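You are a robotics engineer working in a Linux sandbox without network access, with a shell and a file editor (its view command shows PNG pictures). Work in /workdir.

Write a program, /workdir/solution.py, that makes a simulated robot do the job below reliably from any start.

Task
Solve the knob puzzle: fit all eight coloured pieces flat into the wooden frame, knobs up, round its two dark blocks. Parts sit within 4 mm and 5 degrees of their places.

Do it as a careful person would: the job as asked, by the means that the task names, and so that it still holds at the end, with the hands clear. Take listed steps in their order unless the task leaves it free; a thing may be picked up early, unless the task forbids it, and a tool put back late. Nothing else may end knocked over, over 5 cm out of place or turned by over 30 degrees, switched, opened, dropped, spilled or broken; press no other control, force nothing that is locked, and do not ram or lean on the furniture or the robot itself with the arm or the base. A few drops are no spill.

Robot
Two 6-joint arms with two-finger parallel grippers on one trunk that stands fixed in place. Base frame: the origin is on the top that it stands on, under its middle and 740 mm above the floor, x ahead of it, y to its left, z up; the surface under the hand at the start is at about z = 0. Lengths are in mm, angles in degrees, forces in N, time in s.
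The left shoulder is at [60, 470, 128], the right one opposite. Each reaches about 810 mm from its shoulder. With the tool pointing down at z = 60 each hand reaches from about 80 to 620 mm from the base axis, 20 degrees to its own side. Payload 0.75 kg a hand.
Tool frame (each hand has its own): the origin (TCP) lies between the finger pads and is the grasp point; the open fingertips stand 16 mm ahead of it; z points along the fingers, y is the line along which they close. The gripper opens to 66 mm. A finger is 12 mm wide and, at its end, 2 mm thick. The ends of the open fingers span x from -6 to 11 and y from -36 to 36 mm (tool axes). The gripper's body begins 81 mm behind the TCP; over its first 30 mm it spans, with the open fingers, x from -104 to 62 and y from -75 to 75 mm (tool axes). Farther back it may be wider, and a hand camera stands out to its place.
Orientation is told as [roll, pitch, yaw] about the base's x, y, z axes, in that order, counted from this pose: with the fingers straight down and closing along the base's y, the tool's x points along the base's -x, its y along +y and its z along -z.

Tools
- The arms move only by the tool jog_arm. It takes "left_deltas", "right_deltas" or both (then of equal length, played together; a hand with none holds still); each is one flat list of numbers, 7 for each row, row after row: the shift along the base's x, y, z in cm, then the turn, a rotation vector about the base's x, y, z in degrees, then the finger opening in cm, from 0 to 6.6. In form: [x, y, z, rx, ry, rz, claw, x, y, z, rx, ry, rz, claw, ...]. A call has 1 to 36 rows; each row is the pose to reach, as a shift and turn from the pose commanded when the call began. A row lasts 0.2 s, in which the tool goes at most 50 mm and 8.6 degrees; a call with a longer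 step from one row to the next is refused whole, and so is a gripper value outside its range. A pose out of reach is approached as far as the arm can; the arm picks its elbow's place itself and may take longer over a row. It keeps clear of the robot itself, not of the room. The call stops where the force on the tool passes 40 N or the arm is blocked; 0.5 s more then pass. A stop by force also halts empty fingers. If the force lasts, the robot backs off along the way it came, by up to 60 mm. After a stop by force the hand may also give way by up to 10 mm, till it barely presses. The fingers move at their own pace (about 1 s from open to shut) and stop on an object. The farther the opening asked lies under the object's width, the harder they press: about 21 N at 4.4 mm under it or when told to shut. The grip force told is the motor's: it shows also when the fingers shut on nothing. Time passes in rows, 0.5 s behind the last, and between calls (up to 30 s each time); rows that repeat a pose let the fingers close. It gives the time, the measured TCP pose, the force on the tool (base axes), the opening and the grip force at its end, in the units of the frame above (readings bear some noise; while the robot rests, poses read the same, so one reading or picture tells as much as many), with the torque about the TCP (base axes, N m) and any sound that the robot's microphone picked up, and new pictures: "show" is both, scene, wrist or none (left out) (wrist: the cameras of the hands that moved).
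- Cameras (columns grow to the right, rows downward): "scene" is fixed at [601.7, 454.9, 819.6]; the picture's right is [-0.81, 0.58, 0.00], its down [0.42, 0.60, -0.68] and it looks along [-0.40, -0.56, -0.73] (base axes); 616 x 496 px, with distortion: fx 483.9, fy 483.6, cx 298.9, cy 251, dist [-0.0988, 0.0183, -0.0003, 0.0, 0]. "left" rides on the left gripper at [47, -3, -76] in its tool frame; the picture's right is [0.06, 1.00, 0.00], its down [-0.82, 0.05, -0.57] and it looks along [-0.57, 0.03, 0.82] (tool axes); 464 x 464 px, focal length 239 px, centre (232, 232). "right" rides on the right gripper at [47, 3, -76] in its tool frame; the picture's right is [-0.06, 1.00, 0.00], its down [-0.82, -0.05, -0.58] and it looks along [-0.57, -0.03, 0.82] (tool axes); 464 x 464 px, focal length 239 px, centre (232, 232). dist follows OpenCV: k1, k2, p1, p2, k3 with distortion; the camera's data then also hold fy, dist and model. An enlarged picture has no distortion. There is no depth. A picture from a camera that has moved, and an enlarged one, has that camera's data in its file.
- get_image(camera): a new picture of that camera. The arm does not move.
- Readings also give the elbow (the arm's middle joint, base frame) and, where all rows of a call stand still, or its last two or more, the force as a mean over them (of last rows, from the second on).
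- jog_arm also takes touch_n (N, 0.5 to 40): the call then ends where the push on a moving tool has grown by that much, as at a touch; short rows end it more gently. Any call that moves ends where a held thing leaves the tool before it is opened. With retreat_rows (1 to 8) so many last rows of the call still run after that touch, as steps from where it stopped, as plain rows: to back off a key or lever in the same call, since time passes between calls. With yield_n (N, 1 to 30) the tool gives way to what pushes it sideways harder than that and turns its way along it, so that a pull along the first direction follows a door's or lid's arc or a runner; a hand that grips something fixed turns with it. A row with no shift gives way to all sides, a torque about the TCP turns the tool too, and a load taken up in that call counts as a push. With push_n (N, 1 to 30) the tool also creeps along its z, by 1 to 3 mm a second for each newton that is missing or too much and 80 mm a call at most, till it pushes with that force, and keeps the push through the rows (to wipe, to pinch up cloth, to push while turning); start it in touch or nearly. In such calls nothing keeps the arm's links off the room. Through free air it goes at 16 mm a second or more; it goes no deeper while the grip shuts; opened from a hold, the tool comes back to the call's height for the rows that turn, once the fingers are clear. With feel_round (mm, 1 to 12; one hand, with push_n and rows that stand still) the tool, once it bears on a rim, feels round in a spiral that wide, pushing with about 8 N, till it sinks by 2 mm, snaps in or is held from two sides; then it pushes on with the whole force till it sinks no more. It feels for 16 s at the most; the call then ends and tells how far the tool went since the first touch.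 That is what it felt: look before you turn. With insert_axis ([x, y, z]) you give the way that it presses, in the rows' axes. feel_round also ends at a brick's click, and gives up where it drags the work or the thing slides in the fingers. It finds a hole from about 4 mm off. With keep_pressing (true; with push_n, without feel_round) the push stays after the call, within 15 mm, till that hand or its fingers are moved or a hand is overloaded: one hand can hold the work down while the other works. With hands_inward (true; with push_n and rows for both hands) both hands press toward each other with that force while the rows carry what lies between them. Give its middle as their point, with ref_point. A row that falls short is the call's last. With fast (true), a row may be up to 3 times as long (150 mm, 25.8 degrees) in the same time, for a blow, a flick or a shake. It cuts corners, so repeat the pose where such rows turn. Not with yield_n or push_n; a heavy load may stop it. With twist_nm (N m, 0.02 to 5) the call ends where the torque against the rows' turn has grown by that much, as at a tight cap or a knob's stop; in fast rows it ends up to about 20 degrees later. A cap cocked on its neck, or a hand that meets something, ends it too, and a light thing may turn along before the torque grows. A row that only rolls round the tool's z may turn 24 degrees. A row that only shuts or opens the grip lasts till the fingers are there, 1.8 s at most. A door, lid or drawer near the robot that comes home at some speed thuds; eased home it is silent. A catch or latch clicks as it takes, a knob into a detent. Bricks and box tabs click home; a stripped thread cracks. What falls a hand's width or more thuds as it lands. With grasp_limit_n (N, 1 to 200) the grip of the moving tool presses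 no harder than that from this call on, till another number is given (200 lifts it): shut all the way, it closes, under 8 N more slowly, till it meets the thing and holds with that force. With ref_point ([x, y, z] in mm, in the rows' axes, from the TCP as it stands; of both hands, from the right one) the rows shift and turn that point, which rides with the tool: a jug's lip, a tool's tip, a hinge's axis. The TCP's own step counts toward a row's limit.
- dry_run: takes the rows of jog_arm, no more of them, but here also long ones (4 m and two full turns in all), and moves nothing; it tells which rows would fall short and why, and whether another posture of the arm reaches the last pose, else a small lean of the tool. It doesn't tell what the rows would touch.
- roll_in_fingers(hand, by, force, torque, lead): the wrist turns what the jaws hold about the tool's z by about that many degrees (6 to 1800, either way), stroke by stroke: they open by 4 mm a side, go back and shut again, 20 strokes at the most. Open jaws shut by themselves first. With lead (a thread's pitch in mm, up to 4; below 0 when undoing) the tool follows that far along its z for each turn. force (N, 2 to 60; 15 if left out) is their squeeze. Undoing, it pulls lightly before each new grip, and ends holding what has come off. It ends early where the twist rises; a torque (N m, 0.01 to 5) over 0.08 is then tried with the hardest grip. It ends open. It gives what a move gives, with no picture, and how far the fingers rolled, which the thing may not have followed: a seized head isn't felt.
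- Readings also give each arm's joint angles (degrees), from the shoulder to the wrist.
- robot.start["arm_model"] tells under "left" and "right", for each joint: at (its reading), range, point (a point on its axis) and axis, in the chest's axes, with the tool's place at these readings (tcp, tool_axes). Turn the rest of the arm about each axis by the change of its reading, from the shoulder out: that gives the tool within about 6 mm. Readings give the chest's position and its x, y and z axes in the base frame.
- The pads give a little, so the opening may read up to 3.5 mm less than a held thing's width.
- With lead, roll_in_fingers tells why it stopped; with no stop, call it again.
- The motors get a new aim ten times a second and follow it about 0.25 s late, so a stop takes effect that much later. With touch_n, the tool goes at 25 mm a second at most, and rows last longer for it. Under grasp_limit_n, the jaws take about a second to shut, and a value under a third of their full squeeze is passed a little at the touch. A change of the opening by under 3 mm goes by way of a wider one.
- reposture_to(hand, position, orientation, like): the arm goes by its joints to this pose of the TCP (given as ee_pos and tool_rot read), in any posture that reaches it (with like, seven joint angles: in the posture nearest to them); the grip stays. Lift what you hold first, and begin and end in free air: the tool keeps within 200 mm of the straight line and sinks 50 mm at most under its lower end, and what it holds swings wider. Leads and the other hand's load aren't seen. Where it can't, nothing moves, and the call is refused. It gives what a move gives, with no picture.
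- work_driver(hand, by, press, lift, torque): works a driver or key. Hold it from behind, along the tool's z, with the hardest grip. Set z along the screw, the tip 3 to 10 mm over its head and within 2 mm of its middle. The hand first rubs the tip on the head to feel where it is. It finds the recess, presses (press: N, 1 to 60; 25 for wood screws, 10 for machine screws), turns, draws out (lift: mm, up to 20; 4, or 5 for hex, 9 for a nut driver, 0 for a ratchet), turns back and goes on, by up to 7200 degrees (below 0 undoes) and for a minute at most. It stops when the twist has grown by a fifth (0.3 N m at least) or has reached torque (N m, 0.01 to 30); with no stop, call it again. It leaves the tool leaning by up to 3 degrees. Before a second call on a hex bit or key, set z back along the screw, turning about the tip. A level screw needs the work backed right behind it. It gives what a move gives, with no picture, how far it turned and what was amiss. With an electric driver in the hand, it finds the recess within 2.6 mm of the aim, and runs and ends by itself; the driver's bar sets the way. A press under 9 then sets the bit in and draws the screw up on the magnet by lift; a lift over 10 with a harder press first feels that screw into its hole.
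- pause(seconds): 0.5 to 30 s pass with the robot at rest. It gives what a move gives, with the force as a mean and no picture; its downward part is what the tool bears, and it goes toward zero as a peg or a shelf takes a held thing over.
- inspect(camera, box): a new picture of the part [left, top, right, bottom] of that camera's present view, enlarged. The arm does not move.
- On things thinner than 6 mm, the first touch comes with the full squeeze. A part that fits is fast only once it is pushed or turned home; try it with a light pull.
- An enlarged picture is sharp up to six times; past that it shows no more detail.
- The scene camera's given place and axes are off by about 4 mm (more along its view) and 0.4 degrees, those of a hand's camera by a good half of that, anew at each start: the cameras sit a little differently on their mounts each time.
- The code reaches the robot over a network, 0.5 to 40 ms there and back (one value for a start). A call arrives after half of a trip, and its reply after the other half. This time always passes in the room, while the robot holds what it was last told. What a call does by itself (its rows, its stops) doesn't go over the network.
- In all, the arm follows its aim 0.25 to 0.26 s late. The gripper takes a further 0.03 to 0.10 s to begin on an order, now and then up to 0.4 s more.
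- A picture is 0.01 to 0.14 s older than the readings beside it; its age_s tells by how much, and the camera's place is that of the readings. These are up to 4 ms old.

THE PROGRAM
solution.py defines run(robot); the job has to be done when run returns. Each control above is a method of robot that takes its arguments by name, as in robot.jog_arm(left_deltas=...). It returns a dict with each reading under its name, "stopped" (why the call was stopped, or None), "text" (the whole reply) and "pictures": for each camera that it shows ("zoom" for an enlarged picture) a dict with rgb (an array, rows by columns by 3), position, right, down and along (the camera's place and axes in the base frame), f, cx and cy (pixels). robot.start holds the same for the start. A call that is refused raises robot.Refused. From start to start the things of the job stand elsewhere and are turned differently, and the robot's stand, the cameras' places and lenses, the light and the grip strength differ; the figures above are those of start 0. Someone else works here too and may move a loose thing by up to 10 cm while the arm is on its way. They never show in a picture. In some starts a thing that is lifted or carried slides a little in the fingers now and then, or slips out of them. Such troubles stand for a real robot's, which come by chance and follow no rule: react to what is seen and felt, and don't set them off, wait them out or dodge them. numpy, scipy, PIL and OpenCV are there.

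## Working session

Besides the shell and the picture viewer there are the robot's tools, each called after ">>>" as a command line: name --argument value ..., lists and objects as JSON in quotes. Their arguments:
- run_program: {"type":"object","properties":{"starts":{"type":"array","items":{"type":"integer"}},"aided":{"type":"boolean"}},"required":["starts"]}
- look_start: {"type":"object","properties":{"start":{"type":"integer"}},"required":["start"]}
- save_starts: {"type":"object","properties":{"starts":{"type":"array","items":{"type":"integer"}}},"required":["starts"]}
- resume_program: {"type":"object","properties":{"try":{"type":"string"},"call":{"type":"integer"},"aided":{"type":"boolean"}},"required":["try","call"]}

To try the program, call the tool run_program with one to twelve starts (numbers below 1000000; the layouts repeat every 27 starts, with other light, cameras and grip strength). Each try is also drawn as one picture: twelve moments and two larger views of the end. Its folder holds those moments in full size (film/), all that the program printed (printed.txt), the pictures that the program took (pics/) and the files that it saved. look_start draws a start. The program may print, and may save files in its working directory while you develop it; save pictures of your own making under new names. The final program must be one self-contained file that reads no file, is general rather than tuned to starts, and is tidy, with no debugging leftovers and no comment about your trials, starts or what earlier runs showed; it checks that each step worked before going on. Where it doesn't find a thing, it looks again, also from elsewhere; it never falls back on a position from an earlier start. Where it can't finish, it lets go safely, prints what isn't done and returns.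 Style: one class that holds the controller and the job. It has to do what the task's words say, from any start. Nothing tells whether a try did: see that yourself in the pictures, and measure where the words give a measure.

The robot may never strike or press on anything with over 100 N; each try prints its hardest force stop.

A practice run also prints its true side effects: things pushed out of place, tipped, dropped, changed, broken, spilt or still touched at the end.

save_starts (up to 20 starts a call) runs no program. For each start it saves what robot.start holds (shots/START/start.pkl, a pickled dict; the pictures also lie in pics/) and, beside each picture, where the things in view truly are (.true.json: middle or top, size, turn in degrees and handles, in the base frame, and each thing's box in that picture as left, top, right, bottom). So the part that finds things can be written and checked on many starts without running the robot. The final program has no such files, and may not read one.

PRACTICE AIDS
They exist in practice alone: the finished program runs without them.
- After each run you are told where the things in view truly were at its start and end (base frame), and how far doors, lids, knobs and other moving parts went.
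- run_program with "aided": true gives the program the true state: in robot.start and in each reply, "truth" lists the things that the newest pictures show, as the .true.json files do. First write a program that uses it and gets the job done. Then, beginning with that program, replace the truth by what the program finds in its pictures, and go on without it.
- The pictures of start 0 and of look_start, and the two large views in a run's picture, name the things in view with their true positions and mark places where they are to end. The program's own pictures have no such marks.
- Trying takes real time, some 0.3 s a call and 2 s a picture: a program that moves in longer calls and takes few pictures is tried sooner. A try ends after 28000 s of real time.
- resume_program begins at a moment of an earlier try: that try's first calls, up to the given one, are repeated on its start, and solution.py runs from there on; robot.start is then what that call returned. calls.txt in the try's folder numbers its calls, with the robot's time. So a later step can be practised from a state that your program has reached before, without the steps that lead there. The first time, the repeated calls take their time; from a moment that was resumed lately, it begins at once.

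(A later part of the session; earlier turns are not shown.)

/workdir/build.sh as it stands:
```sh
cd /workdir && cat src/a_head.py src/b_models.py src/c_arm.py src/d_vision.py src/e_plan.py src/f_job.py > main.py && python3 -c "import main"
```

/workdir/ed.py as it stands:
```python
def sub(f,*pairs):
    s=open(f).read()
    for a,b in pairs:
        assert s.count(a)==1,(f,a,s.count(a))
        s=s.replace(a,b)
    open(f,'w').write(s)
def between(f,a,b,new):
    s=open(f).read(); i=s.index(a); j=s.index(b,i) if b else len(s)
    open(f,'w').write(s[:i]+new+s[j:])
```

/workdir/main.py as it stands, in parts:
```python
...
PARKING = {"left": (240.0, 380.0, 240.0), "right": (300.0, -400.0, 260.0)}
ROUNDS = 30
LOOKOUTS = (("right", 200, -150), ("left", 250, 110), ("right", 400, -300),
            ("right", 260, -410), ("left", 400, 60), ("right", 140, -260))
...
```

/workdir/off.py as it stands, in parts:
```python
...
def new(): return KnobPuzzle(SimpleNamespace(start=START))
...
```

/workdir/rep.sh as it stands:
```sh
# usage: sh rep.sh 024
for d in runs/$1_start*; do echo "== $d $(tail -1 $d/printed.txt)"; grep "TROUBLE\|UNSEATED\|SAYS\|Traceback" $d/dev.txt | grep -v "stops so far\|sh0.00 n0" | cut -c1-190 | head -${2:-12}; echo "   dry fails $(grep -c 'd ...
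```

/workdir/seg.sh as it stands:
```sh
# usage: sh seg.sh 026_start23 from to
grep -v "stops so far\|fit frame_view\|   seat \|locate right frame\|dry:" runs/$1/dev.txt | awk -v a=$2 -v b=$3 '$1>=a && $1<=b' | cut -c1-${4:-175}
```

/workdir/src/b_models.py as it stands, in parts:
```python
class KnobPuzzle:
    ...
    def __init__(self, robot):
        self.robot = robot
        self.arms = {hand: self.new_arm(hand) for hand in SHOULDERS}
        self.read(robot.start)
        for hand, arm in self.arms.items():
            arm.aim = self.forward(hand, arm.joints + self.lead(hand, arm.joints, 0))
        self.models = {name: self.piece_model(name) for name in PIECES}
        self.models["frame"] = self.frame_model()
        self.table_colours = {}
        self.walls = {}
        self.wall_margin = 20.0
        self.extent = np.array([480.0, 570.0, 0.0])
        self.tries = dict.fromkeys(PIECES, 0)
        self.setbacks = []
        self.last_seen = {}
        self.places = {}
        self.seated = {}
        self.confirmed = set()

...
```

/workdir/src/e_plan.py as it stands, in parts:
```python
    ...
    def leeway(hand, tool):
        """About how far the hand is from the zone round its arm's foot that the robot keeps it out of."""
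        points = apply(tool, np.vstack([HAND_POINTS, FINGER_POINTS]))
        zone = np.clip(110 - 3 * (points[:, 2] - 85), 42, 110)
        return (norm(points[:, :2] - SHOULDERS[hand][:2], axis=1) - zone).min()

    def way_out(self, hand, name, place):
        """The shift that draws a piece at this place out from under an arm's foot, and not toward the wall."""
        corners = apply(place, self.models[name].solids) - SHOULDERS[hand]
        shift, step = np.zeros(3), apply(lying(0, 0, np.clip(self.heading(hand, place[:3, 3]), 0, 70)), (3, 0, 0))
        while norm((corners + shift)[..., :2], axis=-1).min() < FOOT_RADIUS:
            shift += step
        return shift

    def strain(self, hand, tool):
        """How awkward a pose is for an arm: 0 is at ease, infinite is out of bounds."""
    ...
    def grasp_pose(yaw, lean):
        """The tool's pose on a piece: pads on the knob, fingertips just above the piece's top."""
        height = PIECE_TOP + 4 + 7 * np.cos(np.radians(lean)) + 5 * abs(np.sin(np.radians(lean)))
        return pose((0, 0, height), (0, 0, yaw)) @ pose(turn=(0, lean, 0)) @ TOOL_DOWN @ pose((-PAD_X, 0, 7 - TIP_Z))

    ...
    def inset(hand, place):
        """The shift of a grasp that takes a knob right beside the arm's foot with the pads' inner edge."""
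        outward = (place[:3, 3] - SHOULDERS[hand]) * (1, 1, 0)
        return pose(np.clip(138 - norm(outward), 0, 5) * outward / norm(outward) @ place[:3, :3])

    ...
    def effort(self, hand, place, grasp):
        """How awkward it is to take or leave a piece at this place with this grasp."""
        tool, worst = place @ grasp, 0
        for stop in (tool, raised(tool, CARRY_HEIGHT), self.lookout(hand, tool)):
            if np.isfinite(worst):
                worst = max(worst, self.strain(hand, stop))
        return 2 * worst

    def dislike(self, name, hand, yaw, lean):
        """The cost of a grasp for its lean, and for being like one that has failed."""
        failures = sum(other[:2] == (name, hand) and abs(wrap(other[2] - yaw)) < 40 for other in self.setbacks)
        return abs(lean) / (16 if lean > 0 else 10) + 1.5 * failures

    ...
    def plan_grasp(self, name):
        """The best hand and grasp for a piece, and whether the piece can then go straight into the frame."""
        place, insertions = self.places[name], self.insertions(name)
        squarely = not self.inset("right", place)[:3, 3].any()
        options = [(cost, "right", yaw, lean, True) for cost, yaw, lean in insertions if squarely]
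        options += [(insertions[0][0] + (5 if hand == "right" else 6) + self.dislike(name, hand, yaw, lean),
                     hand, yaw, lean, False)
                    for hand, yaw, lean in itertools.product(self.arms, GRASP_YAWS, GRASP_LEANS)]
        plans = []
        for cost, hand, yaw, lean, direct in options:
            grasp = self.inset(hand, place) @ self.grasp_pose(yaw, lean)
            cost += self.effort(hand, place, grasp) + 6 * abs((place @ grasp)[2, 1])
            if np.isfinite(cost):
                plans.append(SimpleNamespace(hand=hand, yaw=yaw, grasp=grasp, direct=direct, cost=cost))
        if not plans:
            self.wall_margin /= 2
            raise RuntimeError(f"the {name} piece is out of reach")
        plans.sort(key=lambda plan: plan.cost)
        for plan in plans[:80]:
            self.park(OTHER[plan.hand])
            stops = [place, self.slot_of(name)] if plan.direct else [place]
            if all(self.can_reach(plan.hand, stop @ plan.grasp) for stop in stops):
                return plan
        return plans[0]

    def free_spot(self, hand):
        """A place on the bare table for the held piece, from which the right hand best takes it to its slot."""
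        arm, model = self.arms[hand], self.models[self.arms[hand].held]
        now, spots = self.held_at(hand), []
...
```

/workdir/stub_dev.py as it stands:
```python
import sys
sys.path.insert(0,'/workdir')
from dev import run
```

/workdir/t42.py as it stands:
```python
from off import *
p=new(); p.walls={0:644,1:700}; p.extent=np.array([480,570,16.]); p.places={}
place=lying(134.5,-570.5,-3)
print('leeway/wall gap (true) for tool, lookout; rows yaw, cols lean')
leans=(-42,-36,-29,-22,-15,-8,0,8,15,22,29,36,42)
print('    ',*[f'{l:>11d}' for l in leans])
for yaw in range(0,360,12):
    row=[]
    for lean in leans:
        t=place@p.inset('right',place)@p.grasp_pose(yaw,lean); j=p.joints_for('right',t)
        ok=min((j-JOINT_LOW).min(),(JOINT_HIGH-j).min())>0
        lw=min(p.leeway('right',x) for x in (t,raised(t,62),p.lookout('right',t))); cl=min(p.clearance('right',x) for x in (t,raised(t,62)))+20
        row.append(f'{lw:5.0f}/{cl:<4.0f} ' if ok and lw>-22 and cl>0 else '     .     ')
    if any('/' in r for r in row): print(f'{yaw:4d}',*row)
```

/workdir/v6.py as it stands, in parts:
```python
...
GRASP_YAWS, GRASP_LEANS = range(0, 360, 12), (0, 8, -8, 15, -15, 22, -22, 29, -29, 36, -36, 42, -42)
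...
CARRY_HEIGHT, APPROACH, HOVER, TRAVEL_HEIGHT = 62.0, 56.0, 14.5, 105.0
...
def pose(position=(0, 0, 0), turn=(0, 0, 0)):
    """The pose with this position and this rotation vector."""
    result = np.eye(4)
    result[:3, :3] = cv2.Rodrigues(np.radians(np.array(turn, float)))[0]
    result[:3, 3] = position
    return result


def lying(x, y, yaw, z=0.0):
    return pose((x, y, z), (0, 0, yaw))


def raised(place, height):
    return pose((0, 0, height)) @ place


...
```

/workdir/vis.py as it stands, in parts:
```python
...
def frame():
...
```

```bash
cd /workdir && sh seg.sh 038_start257 90 125; echo; sh seg.sh 038_start41 95 125; python3 t42.py
```

```text
  96 OVERVIEW [402.8 -289.2 1.7 y-35.9 t0.0] [-2.5  0.8  0. ] -1.6 [ 46.3   3.5 -74.5] {0: 650, 1: 706} seated 1 bias [-0.03, 0.02, -0.01, 0.03, 0.01, -0.11] drag [ 0.  -0.1  
  98 PLAN pink right 36 lean 0 True 0.8 cpu3
 105   locate right pink [134.1 18.6 2.8 y-161.3 t0.0] sh0.99 n94 sc84 TRUE[ 136.   16. -161.] z0 t0
 109     pick pink [134.1 18.6 2.8 y-161.3 t0.0] sh0.00 n0 sc0 near 0.00 t0.0 TRUE[ 149.   85. -158.] z0 t0
 109 TROUBLE RuntimeError('the pink piece was lost from sight')
 116   locate scene frame [403.7 -295.1 1.3 y-36.0 t0.8] sh0.90 n392 sc318 TRUE[ 402. -288.  -36.] z0 t0
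 117   locate scene pink [150.7 81.6 0.4 y-158.5 t0.1] sh1.00 n90 sc86 TRUE[ 149.   85. -158.] z0 t0
 118   locate scene yellow [317.8 -621.4 0.2 y10.3 t0.1] sh1.00 n71 sc68 TRUE[ 318.2 -611.7   10. ] z0 t0
 119   locate scene blue [92.3 -288.2 7.9 y88.7 t1.6] sh1.00 n89 sc79 TRUE[  89.6 -289.3   88. ] z0 t0
 120   locate scene orange [227.2 -550.3 -0.0 y156.9 t0.2] sh0.79 n67 sc51 TRUE[ 228.2 -541.4  157. ] z0 t0
 121   locate scene purple [133.1 -578.2 0.0 y-3.4 t0.1] sh0.85 n68 sc54 TRUE[ 134.5 -570.5   -3. ] z0 t0
 122   locate scene white [220.5 14.3 0.2 y-38.8 t0.1] sh0.85 n68 sc54 TRUE[219.5  18.6 -39. ] z0 t0
 123   locate scene green [166.3 -147.2 0.1 y-110.9 t0.3] sh0.97 n85 sc74 TRUE[ 166.2 -143.  -110. ] z0 t0

 100   locate right orange [225.4 -537.6 2.2 y156.1 t0.3] sh0.94 n85 sc71 TRUE[ 228.2 -541.4  157. ] z0 t0
 103 PLAN red right 300 lean 0 True 0.8 cpu2
 109   locate right red [346.3 -33.7 2.4 y-89.7 t0.1] sh0.98 n88 sc81 TRUE[349.  -35.3 -88. ] z0 t0
 113     pick red [346.3 -33.7 2.4 y-89.7 t0.0] sh0.00 n0 sc0 near 0.00 t0.0 TRUE[ 286. -101.  -90.] z0 t0
 113 TROUBLE RuntimeError('the red piece was lost from sight')
 120   locate scene frame [401.7 -285.2 -1.3 y-35.7 t0.8] sh0.67 n235 sc146 TRUE[ 403. -288.  -36.] z0 t0
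 121   locate scene red [281.1 -99.5 0.4 y-90.0 t0.3] sh0.90 n73 sc60 TRUE[ 286. -101.  -90.] z0 t0
 122   locate scene pink [131.2 17.5 0.1 y-161.0 t0.1] sh0.88 n75 sc60 TRUE[ 136.   16. -161.] z0 t0
 123   locate scene yellow [317.7 -609.6 -0.4 y10.7 t0.4] sh0.83 n58 sc43 TRUE[ 318.2 -611.7   10. ] z0 t0
 124   locate scene blue [86.4 -288.0 -0.2 y88.5 t0.2] sh1.00 n90 sc86 TRUE[  89.6 -289.3   88. ] z0 t0
 125   locate scene orange None TRUE[ 228.2 -541.4  157. ] z0 t0
leeway/wall gap (true) for tool, lookout; rows yaw, cols lean
             -42         -36         -29         -22         -15          -8           0           8          15          22          29          36          42
   0      .           .           .           .           .           .           .           .           .        -19/47      -12/47      -12/46      -12/42   
  12      .           .           .           .           .           .           .           .           .           .           .        -18/57      -18/42   
  84      .           .           .        -19/18         .           .           .           .           .           .           .           .           .     
  96      .           .           .         -8/21      -15/42      -22/51         .           .           .           .           .           .           .     
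 108      .           .           .          5/17       -3/40      -13/51      -20/63         .           .           .           .           .           .     
 120      .           .           .           .           .        -15/53         .           .           .           .           .           .           .     
 144      .           .           .           .          1/40      -17/48         .           .           .           .           .           .           .     
 156     5/19        5/23        6/28       -1/33       -8/39      -15/45         .           .           .           .           .           .           .     
 168    -3/31       -3/33       -5/35      -13/38      -20/42         .           .           .           .           .           .           .           .     
 180   -11/46      -10/46      -17/47         .           .           .           .           .           .           .           .           .           .     
 192   -17/53      -22/57         .           .           .           .           .           .           .           .           .           .           .     
 288      .           .           .           .           .           .        -11/2          .           .           .           .           .           .     
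 300      .           .           .           .           .           .         -3/6          .           .           .           .           .           .     
 312      .           .           .           .           .           .         -3/15        5/2          .           .           .           .           .     
 324      .           .           .           .           .           .         -4/29        4/19       10/11       14/4          .           .           .     
 336      .           .           .           .           .           .        -17/47       -9/40       -2/34        5/29        4/25        4/21        4/17   
 348      .           .           .           .           .           .           .        -21/44      -14/40       -7/37       -4/34       -4/31       -5/29   
```

```bash
cd /workdir && cat > e1.py <<'E'
from ed import *
sub('src/e_plan.py',
('''        plans = []
''','''        plans, lifted = [], raised(pose(self.way_out("right", name, place)) @ place, CARRY_HEIGHT)
'''),
('''            if np.isfinite(cost):
''','''            if np.isfinite(cost) and np.isfinite(self.strain(hand, lifted @ grasp)):
'''),
('''        if not plans:
            self.wall_margin /= 2
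            raise RuntimeError(f"the {name} piece is out of reach")
''',''),
('''                return plan
        return plans[0]
''','''                return plan
        self.wall_margin /= 2
        if not plans:
            raise RuntimeError(f"the {name} piece is out of reach")
        return plans[0]
'''),
)
E
python3 e1.py && sh build.sh && cat > t45.py <<'E'
from off import *
import sys
p=new(); p.extent=np.array([480,570,16.]); p.places={}
p.arms['right'].lean=np.array([-1.8,.9,0])
for wall,dx,dy in ((700,0,0),(686,0,0),(686,-3,3),(686,-2,-8),(676,0,0)):
  for margin in (20,10,5):
    p.walls={0:644,1:wall}; p.wall_margin=margin
    place=lying(134.5+dx,-570.5+dy,-3); lifted=raised(pose(p.way_out('right','purple',place))@place,CARRY_HEIGHT)
    R=[]
    for yaw,lean in itertools.product(GRASP_YAWS,GRASP_LEANS):
        g=p.inset('right',place)@p.grasp_pose(yaw,lean); c=p.effort('right',place,g)
        if np.isfinite(c):
            c+=6*abs((place@g)[2,1])+p.dislike('purple','right',yaw,lean)
            R.append((round(c,1),yaw,lean,'ok' if np.isfinite(p.strain('right',lifted@g)) else 'LIFT',round(p.leeway('right',place@g))))
    print(wall,dx,dy,margin,sorted(R)[:9])
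E
python3 t45.py | sed 's/np.float64//g'
```

```text
700 0 0 20 [((9.2), 144, -22, 'LIFT', 12), ((9.2), 336, 22, 'ok', 5), ((9.9), 144, -15, 'LIFT', 1), ((9.9), 336, 15, 'ok', -2), ((10.0), 324, 0, 'ok', -4), ((10.3), 336, 29, 'ok', 4), ((10.4), 336, 8, 'ok', -9), ((10.8), 336, 0, 'ok', -17), ((11.0), 108, -8, 'ok', -13)]
700 0 0 10 [((7.9), 144, -22, 'LIFT', 12), ((7.9), 336, 22, 'ok', 5), ((8.5), 144, -15, 'LIFT', 1), ((8.6), 336, 15, 'ok', -2), ((8.7), 324, 0, 'ok', -4), ((8.8), 324, 8, 'ok', 4), ((9.0), 336, 29, 'ok', 4), ((9.1), 336, 8, 'ok', -9), ((9.4), 144, -29, 'LIFT', 15)]
700 0 0 5 [((7.2), 144, -22, 'LIFT', 12), ((7.2), 336, 22, 'ok', 5), ((7.9), 144, -15, 'LIFT', 1), ((7.9), 324, 15, 'ok', 10), ((7.9), 336, 15, 'ok', -2), ((8.0), 324, 0, 'ok', -4), ((8.1), 324, 8, 'ok', 4), ((8.3), 336, 29, 'ok', 4), ((8.4), 336, 8, 'ok', -9)]
686 0 0 20 [((11.7), 144, -15, 'LIFT', 1), ((12.3), 336, 8, 'ok', -9), ((12.7), 336, 0, 'ok', -17), ((12.9), 108, -8, 'ok', -13), ((13.0), 108, -15, 'ok', -3), ((13.4), 156, -8, 'ok', -15), ((13.5), 0, 29, 'ok', -12), ((13.9), 0, 36, 'ok', -12), ((13.9), 12, 36, 'ok', -18)]
686 0 0 10 [((9.8), 144, -22, 'LIFT', 12), ((9.8), 336, 22, 'ok', 5), ((10.4), 144, -15, 'LIFT', 1), ((10.4), 336, 15, 'ok', -2), ((10.6), 324, 0, 'ok', -4), ((11.0), 336, 8, 'ok', -9), ((11.3), 336, 0, 'ok', -17), ((11.6), 108, -15, 'ok', -3), ((11.6), 108, -8, 'ok', -13)]
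686 0 0 5 [((9.1), 144, -22, 'LIFT', 12), ((9.1), 336, 22, 'ok', 5), ((9.7), 144, -15, 'LIFT', 1), ((9.8), 336, 15, 'ok', -2), ((9.9), 324, 0, 'ok', -4), ((10.2), 336, 29, 'ok', 4), ((10.3), 336, 8, 'ok', -9), ((10.7), 336, 0, 'ok', -17), ((10.9), 108, -8, 'ok', -13)]
686 -3 3 20 [((12.4), 144, -15, 'LIFT', -3), ((12.9), 336, 8, 'ok', -13), ((13.5), 108, -15, 'ok', -6), ((13.6), 108, -8, 'ok', -17), ((13.7), 348, 22, 'ok', -11), ((13.8), 156, -15, 'ok', -12), ((14.0), 156, -8, 'ok', -19), ((14.2), 0, 29, 'ok', -16), ((14.5), 0, 36, 'ok', -16)]
686 -3 3 10 [((10.4), 144, -22, 'LIFT', 8), ((10.4), 336, 22, 'ok', 1), ((11.0), 336, 15, 'ok', -6), ((11.1), 144, -15, 'LIFT', -3), ((11.2), 324, 0, 'ok', -8), ((11.6), 336, 8, 'ok', -13), ((12.1), 108, -15, 'ok', -6), ((12.2), 108, -8, 'ok', -17), ((12.4), 156, -22, 'ok', -5)]
686 -3 3 5 [((9.7), 144, -22, 'LIFT', 8), ((9.8), 336, 22, 'ok', 1), ((10.4), 144, -15, 'LIFT', -3), ((10.4), 336, 15, 'ok', -6), ((10.5), 324, 0, 'ok', -8), ((10.9), 336, 8, 'ok', -13), ((10.9), 336, 29, 'ok', 0), ((11.3), 144, -29, 'LIFT', 11), ((11.5), 108, -15, 'ok', -6)]
686 -2 -8 20 [((12.7), 132, -8, 'LIFT', -6), ((13.2), 144, -8, 'ok', -11), ((13.3), 336, 0, 'ok', -15), ((13.5), 96, -8, 'ok', -14), ((13.6), 108, -8, 'ok', -10), ((14.1), 12, 42, 'ok', -13), ((14.4), 12, 36, 'ok', -16), ((15.1), 0, 22, 'ok', -16), ((16.0), 192, -42, 'ok', -15)]
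686 -2 -8 10 [((9.9), 144, -15, 'ok', 6), ((11.0), 108, -15, 'ok', 5), ((11.4), 132, -8, 'LIFT', -6), ((11.5), 336, 8, 'ok', -7), ((11.9), 144, -8, 'ok', -11), ((11.9), 336, 0, 'ok', -15), ((12.2), 96, -8, 'ok', -14), ((12.3), 108, -8, 'ok', -10), ((12.4), 156, -15, 'ok', -6)]
686 -2 -8 5 [((9.3), 144, -15, 'ok', 6), ((10.4), 108, -15, 'ok', 5), ((10.4), 336, 15, 'ok', 0), ((10.7), 132, -8, 'LIFT', -6), ((10.9), 336, 8, 'ok', -7), ((11.2), 144, -8, 'ok', -11), ((11.3), 336, 0, 'ok', -15), ((11.4), 156, -22, 'ok', 1), ((11.4), 348, 29, 'ok', -1)]
676 0 0 20 [((14.2), 108, -8, 'ok', -13), ((15.3), 12, 36, 'ok', -18), ((15.4), 12, 42, 'ok', -18), ((16.9), 192, -42, 'ok', -17)]
676 0 0 10 [((11.7), 144, -15, 'LIFT', 1), ((12.3), 336, 8, 'ok', -9), ((12.7), 336, 0, 'ok', -17), ((12.9), 108, -8, 'ok', -13), ((13.0), 108, -15, 'ok', -3), ((13.4), 156, -8, 'ok', -15), ((13.5), 0, 29, 'ok', -12), ((13.9), 0, 36, 'ok', -12), ((13.9), 12, 36, 'ok', -18)]
676 0 0 5 [((11.1), 144, -15, 'LIFT', 1), ((11.1), 336, 15, 'ok', -2), ((11.6), 336, 8, 'ok', -9), ((12.0), 336, 0, 'ok', -17), ((12.2), 108, -8, 'ok', -13), ((12.3), 108, -15, 'ok', -3), ((12.4), 348, 22, 'ok', -7), ((12.5), 156, -15, 'ok', -8), ((12.5), 348, 29, 'ok', -4)]
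```

```bash
cd /workdir && grep -v "stops so far\|fit frame_view\|   seat \|locate right frame" runs/038_start203/dev.txt | awk '/^ 400 /,/^ 540 /' | cut -c1-170 | uniq -c | awk '!/dry:/ || n++%8==0' | head -60; grep "PLAN\|locate right purple" runs/038_start203/dev.txt | tail -22 | cut -c1-140
```

```text
      1  400 PLAN purple right 144 lean -22 False 18.0 cpu5
      1  406   locate right purple [136.2 -569.1 -1.1 y-4.8 t1.1] sh0.99 n69 sc62 TRUE[ 134.5 -570.5   -3. ] z0 t0
      1    dry: right hand would fall short: row 22 (row 22: the arm would meet the robot's body; short by 71.0 mm and 0.0 degrees; no clear posture reaches the last pose from he
      1    dry: right hand would fall short: row 23 (row 23: the arm would meet the robot's body; short by 71.0 mm and 0.0 degrees; no clear posture reaches the last pose from he
      1    dry: right hand would fall short: row 13 (row 13: the arm would meet the robot's body; short by 74.0 mm and 0.0 degrees; no clear posture reaches the last pose from he
      1  429 PLAN purple right 336 lean 0 False 18.0 cpu5
      1  435   locate right purple [137.4 -571.8 -1.8 y-4.2 t0.1] sh0.94 n90 sc75 TRUE[ 134.5 -570.5   -3. ] z0 t0
      1    dry: right hand would fall short: row 15 (row 15: the arm would meet the robot's body; short by 34.0 mm and 0.0 degrees; no clear posture reaches the last pose from he
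      1    dry: right hand would fall short: row 17 (row 17: the arm would meet the robot's body; short by 75.0 mm and 0.0 degrees; no clear posture reaches the last pose from he
      1    dry: right hand would fall short: row 18 (row 18: the arm would meet the robot's body; short by 75.0 mm and 0.0 degrees; no clear posture reaches the last pose from he
      1  458 PLAN purple right 108 lean 0 False 18.1 cpu5
      1  463   locate right purple [136.2 -570.4 -2.3 y-3.5 t0.1] sh0.88 n80 sc60 TRUE[ 134.5 -570.5   -3. ] z0 t0
      1    dry: right hand would fall short: row 25 (row 25: the arm would meet the robot's body; short by 74.0 mm and 0.0 degrees; no clear posture reaches the last pose from he
      1    dry: right hand would fall short: row 27 (row 27: the arm would meet the robot's body; short by 73.0 mm and 0.0 degrees; no clear posture reaches the last pose from he
      1  478 PLAN purple right 108 lean -15 False 21.5 cpu4
      1  483   locate right purple [136.7 -570.5 -2.1 y-4.7 t0.8] sh0.99 n79 sc70 TRUE[ 134.5 -570.5   -3. ] z0 t0
      1    dry: right hand would fall short: row 28 (row 28: the arm would meet the robot's body; short by 74.0 mm and 0.0 degrees; no clear posture reaches the last pose from he
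      1    dry: right hand would fall short: row 22 (row 22: the arm would meet the robot's body; short by 73.0 mm and 0.0 degrees; no clear posture reaches the last pose from he
      1  505 PLAN purple right 336 lean 0 False 19.4 cpu4
      1  513   locate right purple [137.2 -571.2 -0.7 y-4.4 t0.1] sh0.92 n88 sc74 TRUE[ 134.5 -570.5   -3. ] z0 t0
      1    dry: right hand would fall short: row 2 (row 2: the arm would meet the robot's body; short by 72.0 mm and 0.0 degrees; no clear posture reaches the last pose from here
      1    dry: right hand would fall short: row 18 (row 18: the arm would meet the robot's body; short by 75.0 mm and 0.0 degrees; no clear posture reaches the last pose from he
      1    dry: right hand would fall short: row 13 (row 13: the arm would meet the robot's body; short by 74.0 mm and 0.0 degrees; no clear posture reaches the last pose from he
      1  535 PLAN purple right 108 lean -15 False 23.0 cpu4
      1  540   locate right purple [136.7 -570.4 -3.1 y-4.9 t0.9] sh0.95 n78 sc66 TRUE[ 134.5 -570.5   -3. ] z0 t0
1343 PLAN purple right 108 lean -15 False 35.3 cpu3
1392 PLAN purple right 336 lean 8 False 31.8 cpu3
1398   locate right purple [137.6 -571.1 -1.6 y-4.3 t0.1] sh0.91 n87 sc73 TRUE[ 134.5 -570.5   -3. ] z0 t0
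1421 PLAN purple right 108 lean -15 False 36.5 cpu3
1426   locate right purple [136.9 -569.9 -4.3 y-4.8 t0.8] sh0.91 n75 sc62 TRUE[ 134.5 -570.5   -3. ] z0 t0
1449 PLAN purple right 192 lean -42 False 30.0 cpu3
1457   locate right purple [131.9 -565.3 -2.3 y-4.7 t1.0] sh0.90 n76 sc65 TRUE[ 134.5 -570.5   -3. ] z0 t0
1474 PLAN purple right 336 lean 8 False 32.0 cpu3
1481   locate right purple [137.9 -571.2 -3.6 y-4.0 t0.3] sh0.94 n90 sc72 TRUE[ 134.5 -570.5   -3. ] z0 t0
1503 PLAN purple right 108 lean -15 False 38.0 cpu3
1511   locate right purple [137.3 -570.7 -2.0 y-4.8 t0.7] sh0.95 n78 sc66 TRUE[ 134.5 -570.5   -3. ] z0 t0
1535 PLAN purple right 24 lean 42 False 22.8 cpu3
1543   locate right purple [131.8 -565.1 -3.3 y-4.4 t1.3] sh0.97 n85 sc76 TRUE[ 134.5 -570.5   -3. ] z0 t0
1584 PLAN purple right 156 lean -15 False 33.5 cpu2
1589   locate right purple [136.7 -569.2 -1.2 y-4.6 t0.8] sh0.97 n86 sc72 TRUE[ 134.5 -570.5   -3. ] z0 t0
1616 PLAN purple right 336 lean 0 False 32.7 cpu2
1663 PLAN purple right 156 lean -15 False 36.2 cpu2
1668   locate right purple [137.3 -570.0 -0.9 y-4.5 t0.2] sh0.96 n85 sc76 TRUE[ 134.5 -570.5   -3. ] z0 t0
1691 PLAN purple right 108 lean -15 False 39.7 cpu2
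1697   locate right purple [137.0 -570.3 -4.4 y-4.8 t0.5] sh0.92 n73 sc59 TRUE[ 134.5 -570.5   -3. ] z0 t0
1726 PLAN purple right 288 lean 0 True 0.8 cpu3
1733   locate right purple [336.8 -497.9 -0.9 y32.7 t0.1] sh0.92 n88 sc75 TRUE[ 336.2 -498.1   33. ] z0 t0
```

```bash
cd /workdir && cat > e1.py <<'E'
from ed import *
sub('src/e_plan.py',
('''        self.wall_margin /= 2
        if not plans:
            raise RuntimeError(f"the {name} piece is out of reach")
''',''),
('''        plans.sort(key=lambda plan: plan.cost)
''','''        if not plans:
            raise RuntimeError(f"the {name} piece is out of reach")
        plans.sort(key=lambda plan: plan.cost)
'''),
('''        """The best hand and grasp for a piece, and whether the piece can then go straight into the frame."""
''','''        """The best hand and grasp for a piece, and whether the piece can then go straight into the frame.

        Each failure with a piece lets the hand come a little nearer to the walls.
        """
        failures = self.tries[name] - 1 + sum(other[0] == name for other in self.setbacks)
        self.wall_margin = WALL_MARGIN * 0.7 ** failures
'''),
)
sub('src/b_models.py',('self.wall_margin = 20.0','self.wall_margin = WALL_MARGIN'))
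sub('src/a_head.py',('ROUNDS = 30\n','WALL_MARGIN = 20.0\nROUNDS = 30\n'))
E
python3 e1.py && sh build.sh && sed -n '/def plan_grasp/,/def free_spot/p' main.py && cp stub_dev.py solution.py
```

```text
    def plan_grasp(self, name):
        """The best hand and grasp for a piece, and whether the piece can then go straight into the frame.

        Each failure with a piece lets the hand come a little nearer to the walls.
        """
        failures = self.tries[name] - 1 + sum(other[0] == name for other in self.setbacks)
        self.wall_margin = WALL_MARGIN * 0.7 ** failures
        place, insertions = self.places[name], self.insertions(name)
        squarely = not self.inset("right", place)[:3, 3].any()
        options = [(cost, "right", yaw, lean, True) for cost, yaw, lean in insertions if squarely]
        options += [(insertions[0][0] + (5 if hand == "right" else 6) + self.dislike(name, hand, yaw, lean),
                     hand, yaw, lean, False)
                    for hand, yaw, lean in itertools.product(self.arms, GRASP_YAWS, GRASP_LEANS)]
        plans, lifted = [], raised(pose(self.way_out("right", name, place)) @ place, CARRY_HEIGHT)
        for cost, hand, yaw, lean, direct in options:
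            grasp = self.inset(hand, place) @ self.grasp_pose(yaw, lean)
            cost += self.effort(hand, place, grasp) + 6 * abs((place @ grasp)[2, 1])
            if np.isfinite(cost) and np.isfinite(self.strain(hand, lifted @ grasp)):
                plans.append(SimpleNamespace(hand=hand, yaw=yaw, grasp=grasp, direct=direct, cost=cost))
        if not plans:
            raise RuntimeError(f"the {name} piece is out of reach")
        plans.sort(key=lambda plan: plan.cost)
        for plan in plans[:80]:
            self.park(OTHER[plan.hand])
            stops = [place, self.slot_of(name)] if plan.direct else [place]
            if all(self.can_reach(plan.hand, stop @ plan.grasp) for stop in stops):
                return plan
        return plans[0]

    def free_spot(self, hand):
```

>>> run_program --starts '[41,203,284,122,149,14]' --aided true

```text
start 41: the program ran to its end; ended at 811 s after 641 calls; force stops 0; side effects: none; picture: runs/039_start41/film.png
truly, at the start (base frame, mm): wooden puzzle frame middle [403.0, -288.0, 9.0], turned -36.0 degrees; red puzzle piece middle [359.0, -35.0, 16.0], turned -88.0 degrees; blue puzzle piece middle [80.0, -279.0, 16.0], turned 88.0 degrees; yellow puzzle piece middle [328.0, -610.0, 16.0], turned 10.0 degrees; green puzzle piece middle [179.0, -137.0, 16.0], turned -110.0 degrees; orange puzzle piece middle [236.0, -523.0, 16.0], turned 157.0 degrees; pink puzzle piece middle [136.0, 16.0, 16.0], turned -161.0 degrees; purple puzzle piece middle [144.0, -581.0, 16.0], turned -3.0 degrees; white puzzle piece middle [235.0, 6.0, 16.0], turned -39.0 degrees; brown capacitor middle [261.0, 111.0, 29.0], turned -90.0 degrees; green terminal block middle [313.0, 113.0, 20.0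], turned -90.0 degrees; yellow fuse middle [261.0, 147.0, 19.0], turned -90.0 degrees; green terminal block middle [313.0, 155.0, 20.0], turned -90.0 degrees; pink parts holder middle [285.0, 155.0, 8.0], turned -90.0 degrees; blue fuse middle [261.0, 175.0, 19.0], turned -90.0 degrees; green terminal block middle [313.0, 197.0, 20.0], turned -90.0 degrees
truly, at the end (base frame, mm): wooden puzzle frame middle [403.0, -288.0, 9.0], turned -36.0 degrees; red puzzle piece middle [412.0, -344.0, 26.0], turned -36.0 degrees; blue puzzle piece middle [424.0, -277.0, 26.0], turned -36.0 degrees; yellow puzzle piece middle [462.0, -293.0, 26.0], turned -36.0 degrees; green puzzle piece middle [356.0, -302.0, 26.0], turned -35.0 degrees; orange puzzle piece middle [406.0, -252.0, 26.0], turned -36.0 degrees; pink puzzle piece middle [429.0, -320.0, 26.0], turned -36.0 degrees; purple puzzle piece middle [374.0, -241.0, 26.0], turned -36.0 degrees; white puzzle piece middle [382.0, -283.0, 26.0], turned -36.0 degrees; red fuse middle [261.0, 203.0, 19.0], turned -90.0 degrees; green terminal block middle [313.0, 197.0, 20.0], turned -90.0 degrees; purple stepper driver middle [315.0, 549.0, 12.0], turned -180.0 degrees; black relay middle [235.0, 580.0, 18.0], turned -96.0 degrees; blue fuse middle [261.0, 175.0, 19.0], turned -90.0 degrees; control board leaflet middle [514.0, 390.0, 133.0], turned -90.0 degrees; yellow fuse middle [261.0, 147.0, 19.0], turned -90.0 degrees
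All eight pieces are seated.
seated 8 calls 641

start 203: the program ran to its end; ended at 904 s after 737 calls; force stops 0; side effects: none; picture: runs/039_start203/film.png
truly, at the start (base frame, mm): wooden puzzle frame middle [403.0, -288.0, 9.0], turned -36.0 degrees; red puzzle piece middle [359.0, -35.0, 16.0], turned -88.0 degrees; blue puzzle piece middle [80.0, -279.0, 16.0], turned 88.0 degrees; yellow puzzle piece middle [328.0, -610.0, 16.0], turned 10.0 degrees; green puzzle piece middle [179.0, -137.0, 16.0], turned -110.0 degrees; orange puzzle piece middle [236.0, -523.0, 16.0], turned 157.0 degrees; pink puzzle piece middle [136.0, 16.0, 16.0], turned -161.0 degrees; purple puzzle piece middle [144.0, -581.0, 16.0], turned -3.0 degrees; white puzzle piece middle [235.0, 6.0, 16.0], turned -39.0 degrees; control board leaflet middle [514.0, 390.0, 133.0], turned -90.0 degrees; purple stepper driver middle [315.0, 549.0, 12.0], turned -180.0 degrees; purple stepper driver middle [315.0, 607.0, 12.0], turned 95.0 degrees; purple stepper driver middle [315.0, 665.0, 12.0], turned -86.0 degrees; pink parts holder middle [285.0, 155.0, 8.0], turned -90.0 degrees; green terminal block middle [313.0, 113.0, 20.0], turned -90.0 degrees; brown capacitor middle [261.0, 111.0, 29.0], turned -90.0 degrees
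truly, at the end (base frame, mm): wooden puzzle frame middle [403.0, -288.0, 9.0], turned -36.0 degrees; red puzzle piece middle [412.0, -343.0, 26.0], turned -36.0 degrees; blue puzzle piece middle [423.0, -277.0, 26.0], turned -36.0 degrees; yellow puzzle piece middle [462.0, -293.0, 26.0], turned -36.0 degrees; green puzzle piece middle [356.0, -302.0, 26.0], turned -35.0 degrees; orange puzzle piece middle [405.0, -252.0, 26.0], turned -36.0 degrees; pink puzzle piece middle [430.0, -320.0, 26.0], turned -36.0 degrees; purple puzzle piece middle [374.0, -242.0, 26.0], turned -36.0 degrees; white puzzle piece middle [382.0, -284.0, 26.0], turned -36.0 degrees; red fuse middle [261.0, 203.0, 19.0], turned -90.0 degrees; green terminal block middle [313.0, 197.0, 20.0], turned -90.0 degrees; blue fuse middle [261.0, 175.0, 19.0], turned -90.0 degrees; control board leaflet middle [514.0, 390.0, 133.0], turned -90.0 degrees; yellow fuse middle [261.0, 147.0, 19.0], turned -90.0 degrees; green terminal block middle [313.0, 155.0, 20.0], turned -90.0 degrees; pink parts holder middle [285.0, 155.0, 8.0], turned -90.0 degrees
All eight pieces are seated.
seated 8 calls 737

start 284: the program ran to its end; ended at 819 s after 603 calls; force stops 0; side effects: none; picture: runs/039_start284/film.png
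truly, at the start (base frame, mm): wooden puzzle frame middle [402.0, -288.0, 9.0], turned -36.0 degrees; red puzzle piece middle [359.0, -35.0, 16.0], turned -89.0 degrees; blue puzzle piece middle [80.0, -279.0, 16.0], turned 88.0 degrees; yellow puzzle piece middle [328.0, -610.0, 16.0], turned 10.0 degrees; green puzzle piece middle [179.0, -137.0, 16.0], turned -110.0 degrees; orange puzzle piece middle [236.0, -523.0, 16.0], turned 157.0 degrees; pink puzzle piece middle [136.0, 16.0, 16.0], turned -161.0 degrees; purple puzzle piece middle [144.0, -581.0, 16.0], turned -3.0 degrees; white puzzle piece middle [235.0, 6.0, 16.0], turned -39.0 degrees; control board leaflet middle [514.0, 390.0, 133.0], turned -90.0 degrees; purple stepper driver middle [315.0, 549.0, 12.0], turned -180.0 degrees; purple stepper driver middle [315.0, 607.0, 12.0], turned 95.0 degrees; purple stepper driver middle [315.0, 665.0, 12.0], turned -86.0 degrees; green terminal block middle [313.0, 197.0, 20.0], turned -90.0 degrees; red fuse middle [261.0, 203.0, 19.0], turned -90.0 degrees; blue fuse middle [261.0, 175.0, 19.0], turned -90.0 degrees
truly, at the end (base frame, mm): wooden puzzle frame middle [403.0, -288.0, 9.0], turned -36.0 degrees; red puzzle piece middle [412.0, -344.0, 26.0], turned -36.0 degrees; blue puzzle piece middle [423.0, -277.0, 26.0], turned -36.0 degrees; yellow puzzle piece middle [461.0, -293.0, 26.0], turned -37.0 degrees; green puzzle piece middle [356.0, -302.0, 26.0], turned -36.0 degrees; orange puzzle piece middle [405.0, -251.0, 26.0], turned -36.0 degrees; pink puzzle piece middle [429.0, -319.0, 26.0], turned -36.0 degrees; purple puzzle piece middle [375.0, -242.0, 26.0], turned -36.0 degrees; white puzzle piece middle [381.0, -284.0, 26.0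], turned -36.0 degrees; red fuse middle [261.0, 203.0, 19.0], turned -90.0 degrees; purple stepper driver middle [315.0, 549.0, 12.0], turned -180.0 degrees; blue fuse middle [261.0, 175.0, 19.0], turned -90.0 degrees; control board leaflet middle [514.0, 390.0, 133.0], turned -90.0 degrees; yellow fuse middle [261.0, 147.0, 19.0], turned -90.0 degrees; green terminal block middle [313.0, 155.0, 20.0], turned -90.0 degrees; pink parts holder middle [285.0, 155.0, 8.0], turned -90.0 degrees
All eight pieces are seated.
seated 8 calls 603

start 122: the program ran to its end; ended at 822 s after 628 calls; force stops 0; side effects: none; picture: runs/039_start122/film.png
truly, at the start (base frame, mm): wooden puzzle frame middle [403.0, -288.0, 9.0], turned -36.0 degrees; red puzzle piece middle [359.0, -35.0, 16.0], turned -88.0 degrees; blue puzzle piece middle [80.0, -279.0, 16.0], turned 88.0 degrees; yellow puzzle piece middle [328.0, -610.0, 16.0], turned 10.0 degrees; green puzzle piece middle [179.0, -137.0, 16.0], turned -110.0 degrees; orange puzzle piece middle [236.0, -523.0, 16.0], turned 157.0 degrees; pink puzzle piece middle [136.0, 16.0, 16.0], turned -161.0 degrees; purple puzzle piece middle [144.0, -581.0, 16.0], turned -3.0 degrees; white puzzle piece middle [235.0, 6.0, 16.0], turned -39.0 degrees; control board leaflet middle [514.0, 390.0, 133.0], turned -90.0 degrees; purple stepper driver middle [315.0, 549.0, 12.0], turned -180.0 degrees; purple stepper driver middle [315.0, 607.0, 12.0], turned 95.0 degrees; purple stepper driver middle [315.0, 665.0, 12.0], turned -86.0 degrees; green terminal block middle [313.0, 197.0, 20.0], turned -90.0 degrees; red fuse middle [261.0, 203.0, 19.0], turned -90.0 degrees; blue fuse middle [261.0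, 175.0, 19.0], turned -90.0 degrees
truly, at the end (base frame, mm): wooden puzzle frame middle [403.0, -288.0, 9.0], turned -36.0 degrees; red puzzle piece middle [412.0, -343.0, 26.0], turned -36.0 degrees; blue puzzle piece middle [424.0, -277.0, 26.0], turned -36.0 degrees; yellow puzzle piece middle [462.0, -293.0, 26.0], turned -36.0 degrees; green puzzle piece middle [356.0, -302.0, 26.0], turned -35.0 degrees; orange puzzle piece middle [405.0, -251.0, 26.0], turned -36.0 degrees; pink puzzle piece middle [430.0, -319.0, 26.0], turned -36.0 degrees; purple puzzle piece middle [375.0, -242.0, 26.0], turned -36.0 degrees; white puzzle piece middle [382.0, -283.0, 26.0], turned -36.0 degrees; red fuse middle [261.0, 203.0, 19.0], turned -90.0 degrees; green terminal block middle [313.0, 197.0, 20.0], turned -90.0 degrees; purple stepper driver middle [315.0, 549.0, 12.0], turned -180.0 degrees; blue fuse middle [261.0, 175.0, 19.0], turned -90.0 degrees; control board leaflet middle [514.0, 390.0, 133.0], turned -90.0 degrees; yellow fuse middle [261.0, 147.0, 19.0], turned -90.0 degrees; green terminal block middle [313.0, 155.0, 20.0], turned -90.0 degrees
All eight pieces are seated.
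seated 8 calls 628

start 149: the program ran to its end; ended at 876 s after 669 calls; force stops 0; side effects: none; picture: runs/039_start149/film.png
truly, at the start (base frame, mm): wooden puzzle frame middle [403.0, -288.0, 9.0], turned -36.0 degrees; red puzzle piece middle [359.0, -35.0, 16.0], turned -88.0 degrees; blue puzzle piece middle [80.0, -279.0, 16.0], turned 88.0 degrees; yellow puzzle piece middle [328.0, -610.0, 16.0], turned 10.0 degrees; green puzzle piece middle [179.0, -137.0, 16.0], turned -110.0 degrees; orange puzzle piece middle [236.0, -523.0, 16.0], turned 157.0 degrees; pink puzzle piece middle [136.0, 16.0, 16.0], turned -161.0 degrees; purple puzzle piece middle [144.0, -581.0, 16.0], turned -3.0 degrees; white puzzle piece middle [235.0, 6.0, 16.0], turned -39.0 degrees; control board leaflet middle [514.0, 390.0, 133.0], turned -90.0 degrees; purple stepper driver middle [315.0, 549.0, 12.0], turned -180.0 degrees; purple stepper driver middle [315.0, 607.0, 12.0], turned 95.0 degrees; purple stepper driver middle [315.0, 665.0, 12.0], turned -86.0 degrees; green terminal block middle [313.0, 197.0, 20.0], turned -90.0 degrees; blue fuse middle [261.0, 175.0, 19.0], turned -90.0 degrees; green terminal block middle [313.0, 155.0, 20.0], turned -90.0 degrees
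truly, at the end (base frame, mm): wooden puzzle frame middle [403.0, -288.0, 9.0], turned -36.0 degrees; red puzzle piece middle [412.0, -344.0, 26.0], turned -35.0 degrees; blue puzzle piece middle [423.0, -277.0, 26.0], turned -36.0 degrees; yellow puzzle piece middle [462.0, -293.0, 26.0], turned -36.0 degrees; green puzzle piece middle [356.0, -303.0, 26.0], turned -36.0 degrees; orange puzzle piece middle [405.0, -251.0, 26.0], turned -36.0 degrees; pink puzzle piece middle [430.0, -319.0, 26.0], turned -36.0 degrees; purple puzzle piece middle [375.0, -242.0, 26.0], turned -36.0 degrees; white puzzle piece middle [381.0, -284.0, 26.0], turned -37.0 degrees; red fuse middle [261.0, 203.0, 19.0], turned -90.0 degrees; green terminal block middle [313.0, 197.0, 20.0], turned -90.0 degrees; purple stepper driver middle [315.0, 549.0, 12.0], turned -180.0 degrees; blue fuse middle [261.0, 175.0, 19.0], turned -90.0 degrees; control board leaflet middle [514.0, 390.0, 133.0], turned -90.0 degrees; yellow fuse middle [261.0, 147.0, 19.0], turned -90.0 degrees; green terminal block middle [313.0, 155.0, 20.0], turned -90.0 degrees
All eight pieces are seated.
seated 8 calls 669

start 14: the program ran to its end; ended at 886 s after 674 calls; force stops 0; side effects: none; picture: runs/039_start14/film.png
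truly, at the start (base frame, mm): wooden puzzle frame middle [403.0, -288.0, 9.0], turned -36.0 degrees; red puzzle piece middle [359.0, -35.0, 16.0], turned -88.0 degrees; blue puzzle piece middle [80.0, -279.0, 16.0], turned 88.0 degrees; yellow puzzle piece middle [328.0, -610.0, 16.0], turned 10.0 degrees; green puzzle piece middle [179.0, -137.0, 16.0], turned -110.0 degrees; orange puzzle piece middle [236.0, -523.0, 16.0], turned 157.0 degrees; pink puzzle piece middle [136.0, 16.0, 16.0], turned -161.0 degrees; purple puzzle piece middle [144.0, -581.0, 16.0], turned -3.0 degrees; white puzzle piece middle [235.0, 6.0, 16.0], turned -39.0 degrees; control board leaflet middle [514.0, 390.0, 133.0], turned -90.0 degrees; purple stepper driver middle [315.0, 549.0, 12.0], turned -180.0 degrees; purple stepper driver middle [315.0, 607.0, 12.0], turned 95.0 degrees; purple stepper driver middle [315.0, 665.0, 12.0], turned -86.0 degrees; pink parts holder middle [285.0, 155.0, 8.0], turned -90.0 degrees; green terminal block middle [313.0, 113.0, 20.0], turned -90.0 degrees; brown capacitor middle [261.0, 111.0, 29.0], turned -90.0 degrees
truly, at the end (base frame, mm): wooden puzzle frame middle [403.0, -288.0, 9.0], turned -36.0 degrees; red puzzle piece middle [412.0, -344.0, 26.0], turned -35.0 degrees; blue puzzle piece middle [424.0, -277.0, 26.0], turned -36.0 degrees; yellow puzzle piece middle [462.0, -292.0, 26.0], turned -36.0 degrees; green puzzle piece middle [355.0, -302.0, 26.0], turned -35.0 degrees; orange puzzle piece middle [405.0, -252.0, 26.0], turned -36.0 degrees; pink puzzle piece middle [429.0, -319.0, 26.0], turned -36.0 degrees; purple puzzle piece middle [376.0, -242.0, 26.0], turned -36.0 degrees; white puzzle piece middle [381.0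, -284.0, 26.0], turned -36.0 degrees; red fuse middle [261.0, 203.0, 19.0], turned -90.0 degrees; green terminal block middle [313.0, 197.0, 20.0], turned -90.0 degrees; purple stepper driver middle [315.0, 549.0, 12.0], turned -180.0 degrees; blue fuse middle [261.0, 175.0, 19.0], turned -90.0 degrees; control board leaflet middle [514.0, 390.0, 133.0], turned -90.0 degrees; yellow fuse middle [261.0, 147.0, 19.0], turned -90.0 degrees; green terminal block middle [313.0, 155.0, 20.0], turned -90.0 degrees
All eight pieces are seated.
seated 8 calls 674
```

```bash
cd /workdir && cp main.py solution.py && cp main.py v6.py && sh rep.sh 039 25; for s in 14 41 122 149 203 284; do echo == $s; grep "PLAN purple\|TROUBLE Run\|OVERVIEW" runs/039_start$s/dev.txt | grep -v "OVERVIEW.*seated [1-9]" | cut -c1-110 | uniq | head -14; done; cat t37.py | head -40
```

```text
== runs/039_start122 seated 8 calls 628
  42 TROUBLE RuntimeError('the red piece was lost from sight')
   dry fails 7, lowers 9, spots 1
== runs/039_start14 seated 8 calls 674
 403 SAYS right hand out of reach, approached as far as the arm can: row 5 (row 5: joint 6 at its end (1 is at the shoulder); short by 8.0 mm and 0.0 degrees)
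 403 TROUBLE RuntimeError('the right arm was stopped: out of reach')
 409 TROUBLE in recover RuntimeError('the right hand has no free route')
   dry fails 8, lowers 10, spots 0
== runs/039_start149 seated 8 calls 669
 218 TROUBLE RuntimeError('the blue piece was lost from sight')
 498 SAYS stopped in row 18 (right hand): the held thing left the tool; the commanded pose is now the measured one
 498 TROUBLE RuntimeError('the right arm was stopped: stopped in row 18 (right hand): the held thing left the tool; the commanded pose is now the measured one')
 522     UNSEATED green [-0.2 0.5 -0.0 y-0.3 t0.0] sh0.02 n3 sc0 aside0.7 free [-2.1 -2.0 0.5 y1.2 t0.6] up0.6 7.96 TRUE[ 340.8 -291.1  -50. ] z17 t4
   dry fails 14, lowers 10, spots 1
== runs/039_start203 seated 8 calls 737
  94 TROUBLE RuntimeError('the red piece was lost from sight')
   dry fails 20, lowers 9, spots 1
== runs/039_start284 seated 8 calls 603
   dry fails 29, lowers 10, spots 1
== runs/039_start41 seated 8 calls 641
   dry fails 5, lowers 10, spots 1
== 14
  36 OVERVIEW [400.9 -285.9 2.2 y-35.9 t0.0] [-1.8  0.9 -0. ] -1.5 [ 45.9   1.8 -74.6] {0: 648, 1: 704} seated
 375 PLAN purple right 108 lean -15 False 15.0 cpu5
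 383 PLAN purple right 144 lean -22 False 15.4 cpu5
 403 TROUBLE RuntimeError('the right arm was stopped: out of reach')
 607 PLAN purple right 336 lean 0 True 1.9 cpu8
== 41
  33 OVERVIEW [400.0 -286.2 1.6 y-37.5 t0.0] [-1.7  0.9 -0. ] 0.0 [ 47.1   2.4 -76.1] {0: 644, 1: 694} seated 
 423 PLAN purple right 108 lean -15 False 17.9 cpu6
 458 PLAN purple right 108 lean 0 True 0.7 cpu6
== 122
  30 OVERVIEW [400.8 -285.7 1.4 y-36.4 t0.0] [-2.   0.7 -0. ] -1.3 [ 50.4   0.3 -75.5] {0: 646, 1: 698} seated
  42 TROUBLE RuntimeError('the red piece was lost from sight')
  71 OVERVIEW [400.8 -285.8 1.0 y-36.3 t0.0] [-2.   0.7 -0. ] -1.3 [ 50.3   0.4 -75.6] {0: 646, 1: 698} seated
 337 PLAN purple right 108 lean -15 False 17.0 cpu4
 374 PLAN purple right 108 lean 0 True 0.7 cpu5
== 149
  30 OVERVIEW [400.7 -286.1 1.4 y-36.2 t0.0] [-1.8  0.9 -0. ] -1.5 [ 45.8   3.5 -74.1] {0: 650, 1: 696} seated
 218 TROUBLE RuntimeError('the blue piece was lost from sight')
 316 PLAN purple right 108 lean -15 False 16.3 cpu4
 350 PLAN purple right 108 lean 0 True 0.7 cpu5
 498 TROUBLE RuntimeError('the right arm was stopped: stopped in row 18 (right hand): the held thing left the 
== 203
  39 OVERVIEW [400.5 -285.9 1.6 y-36.9 t0.0] [-1.6  1.   0. ] -0.5 [ 43.5   3.6 -74.6] {0: 640, 1: 686} seated
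  94 TROUBLE RuntimeError('the red piece was lost from sight')
 135 OVERVIEW [400.6 -285.8 1.7 y-36.9 t0.0] [-1.7  0.9  0. ] -0.5 [ 43.4   3.6 -74.6] {0: 640, 1: 686} seated
 431 PLAN purple right 336 lean 15 False 18.4 cpu5
 443 PLAN purple right 108 lean -15 False 17.9 cpu5
 481 PLAN purple right 108 lean 0 True 0.6 cpu5
== 284
  30 OVERVIEW [400.5 -286.0 1.6 y-36.2 t0.0] [-1.7  1.  -0. ] -1.5 [ 46.8   4.7 -74.8] {0: 650, 1: 716} seated
 349 PLAN purple right 144 lean -15 False 13.3 cpu5
 386 PLAN purple right 108 lean -15 False 16.7 cpu5
 422 PLAN purple right 192 lean 0 True 0.7 cpu6
import pickle,sys,glob,numpy as np
sys.path.insert(0,'.')
from main import *
tot=0
for d in sorted(glob.glob('runs/'+sys.argv[1]+'_*')):
    try: K=pickle.load(open(d+'/fits.pkl','rb'))
    except Exception as e: continue
    last=None; byn={}
    for k in K:
        if k['caller']=='check_grip': byn.setdefault(k['view']['n'],[]).append(k)
    for n in sorted(byn):
        ks=byn[n]; near,free=ks[0],ks[-1]
        k=free if free['fit'].score>1.3*near['fit'].score+3 else near
        g=inv(k['view']['pose'])@k['fit'].place
        zoom=k['view']['focal'][0]>300
        if not zoom and last is not None and last[0]==k['name']:
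            dlt=inv(last[1])@g
            tot+=last[2]
            if norm(dlt[:3,3])>2.5 or tilt_of(dlt)>3 or k['fit'].share<.5:
                t=k['truth']
                print(d[5:],n,k['name'],'carry' if last[2] else 'later',np.round(dlt[:3,3],1),'tilt %.0f yaw %.0f sh %.2f'%(tilt_of(dlt),yaw_of(dlt),k['fit'].share),'true low',t and t['foot_top_z'][0],t and t['tilt'])
        last=(k['name'],g,zoom)
print(tot)
```

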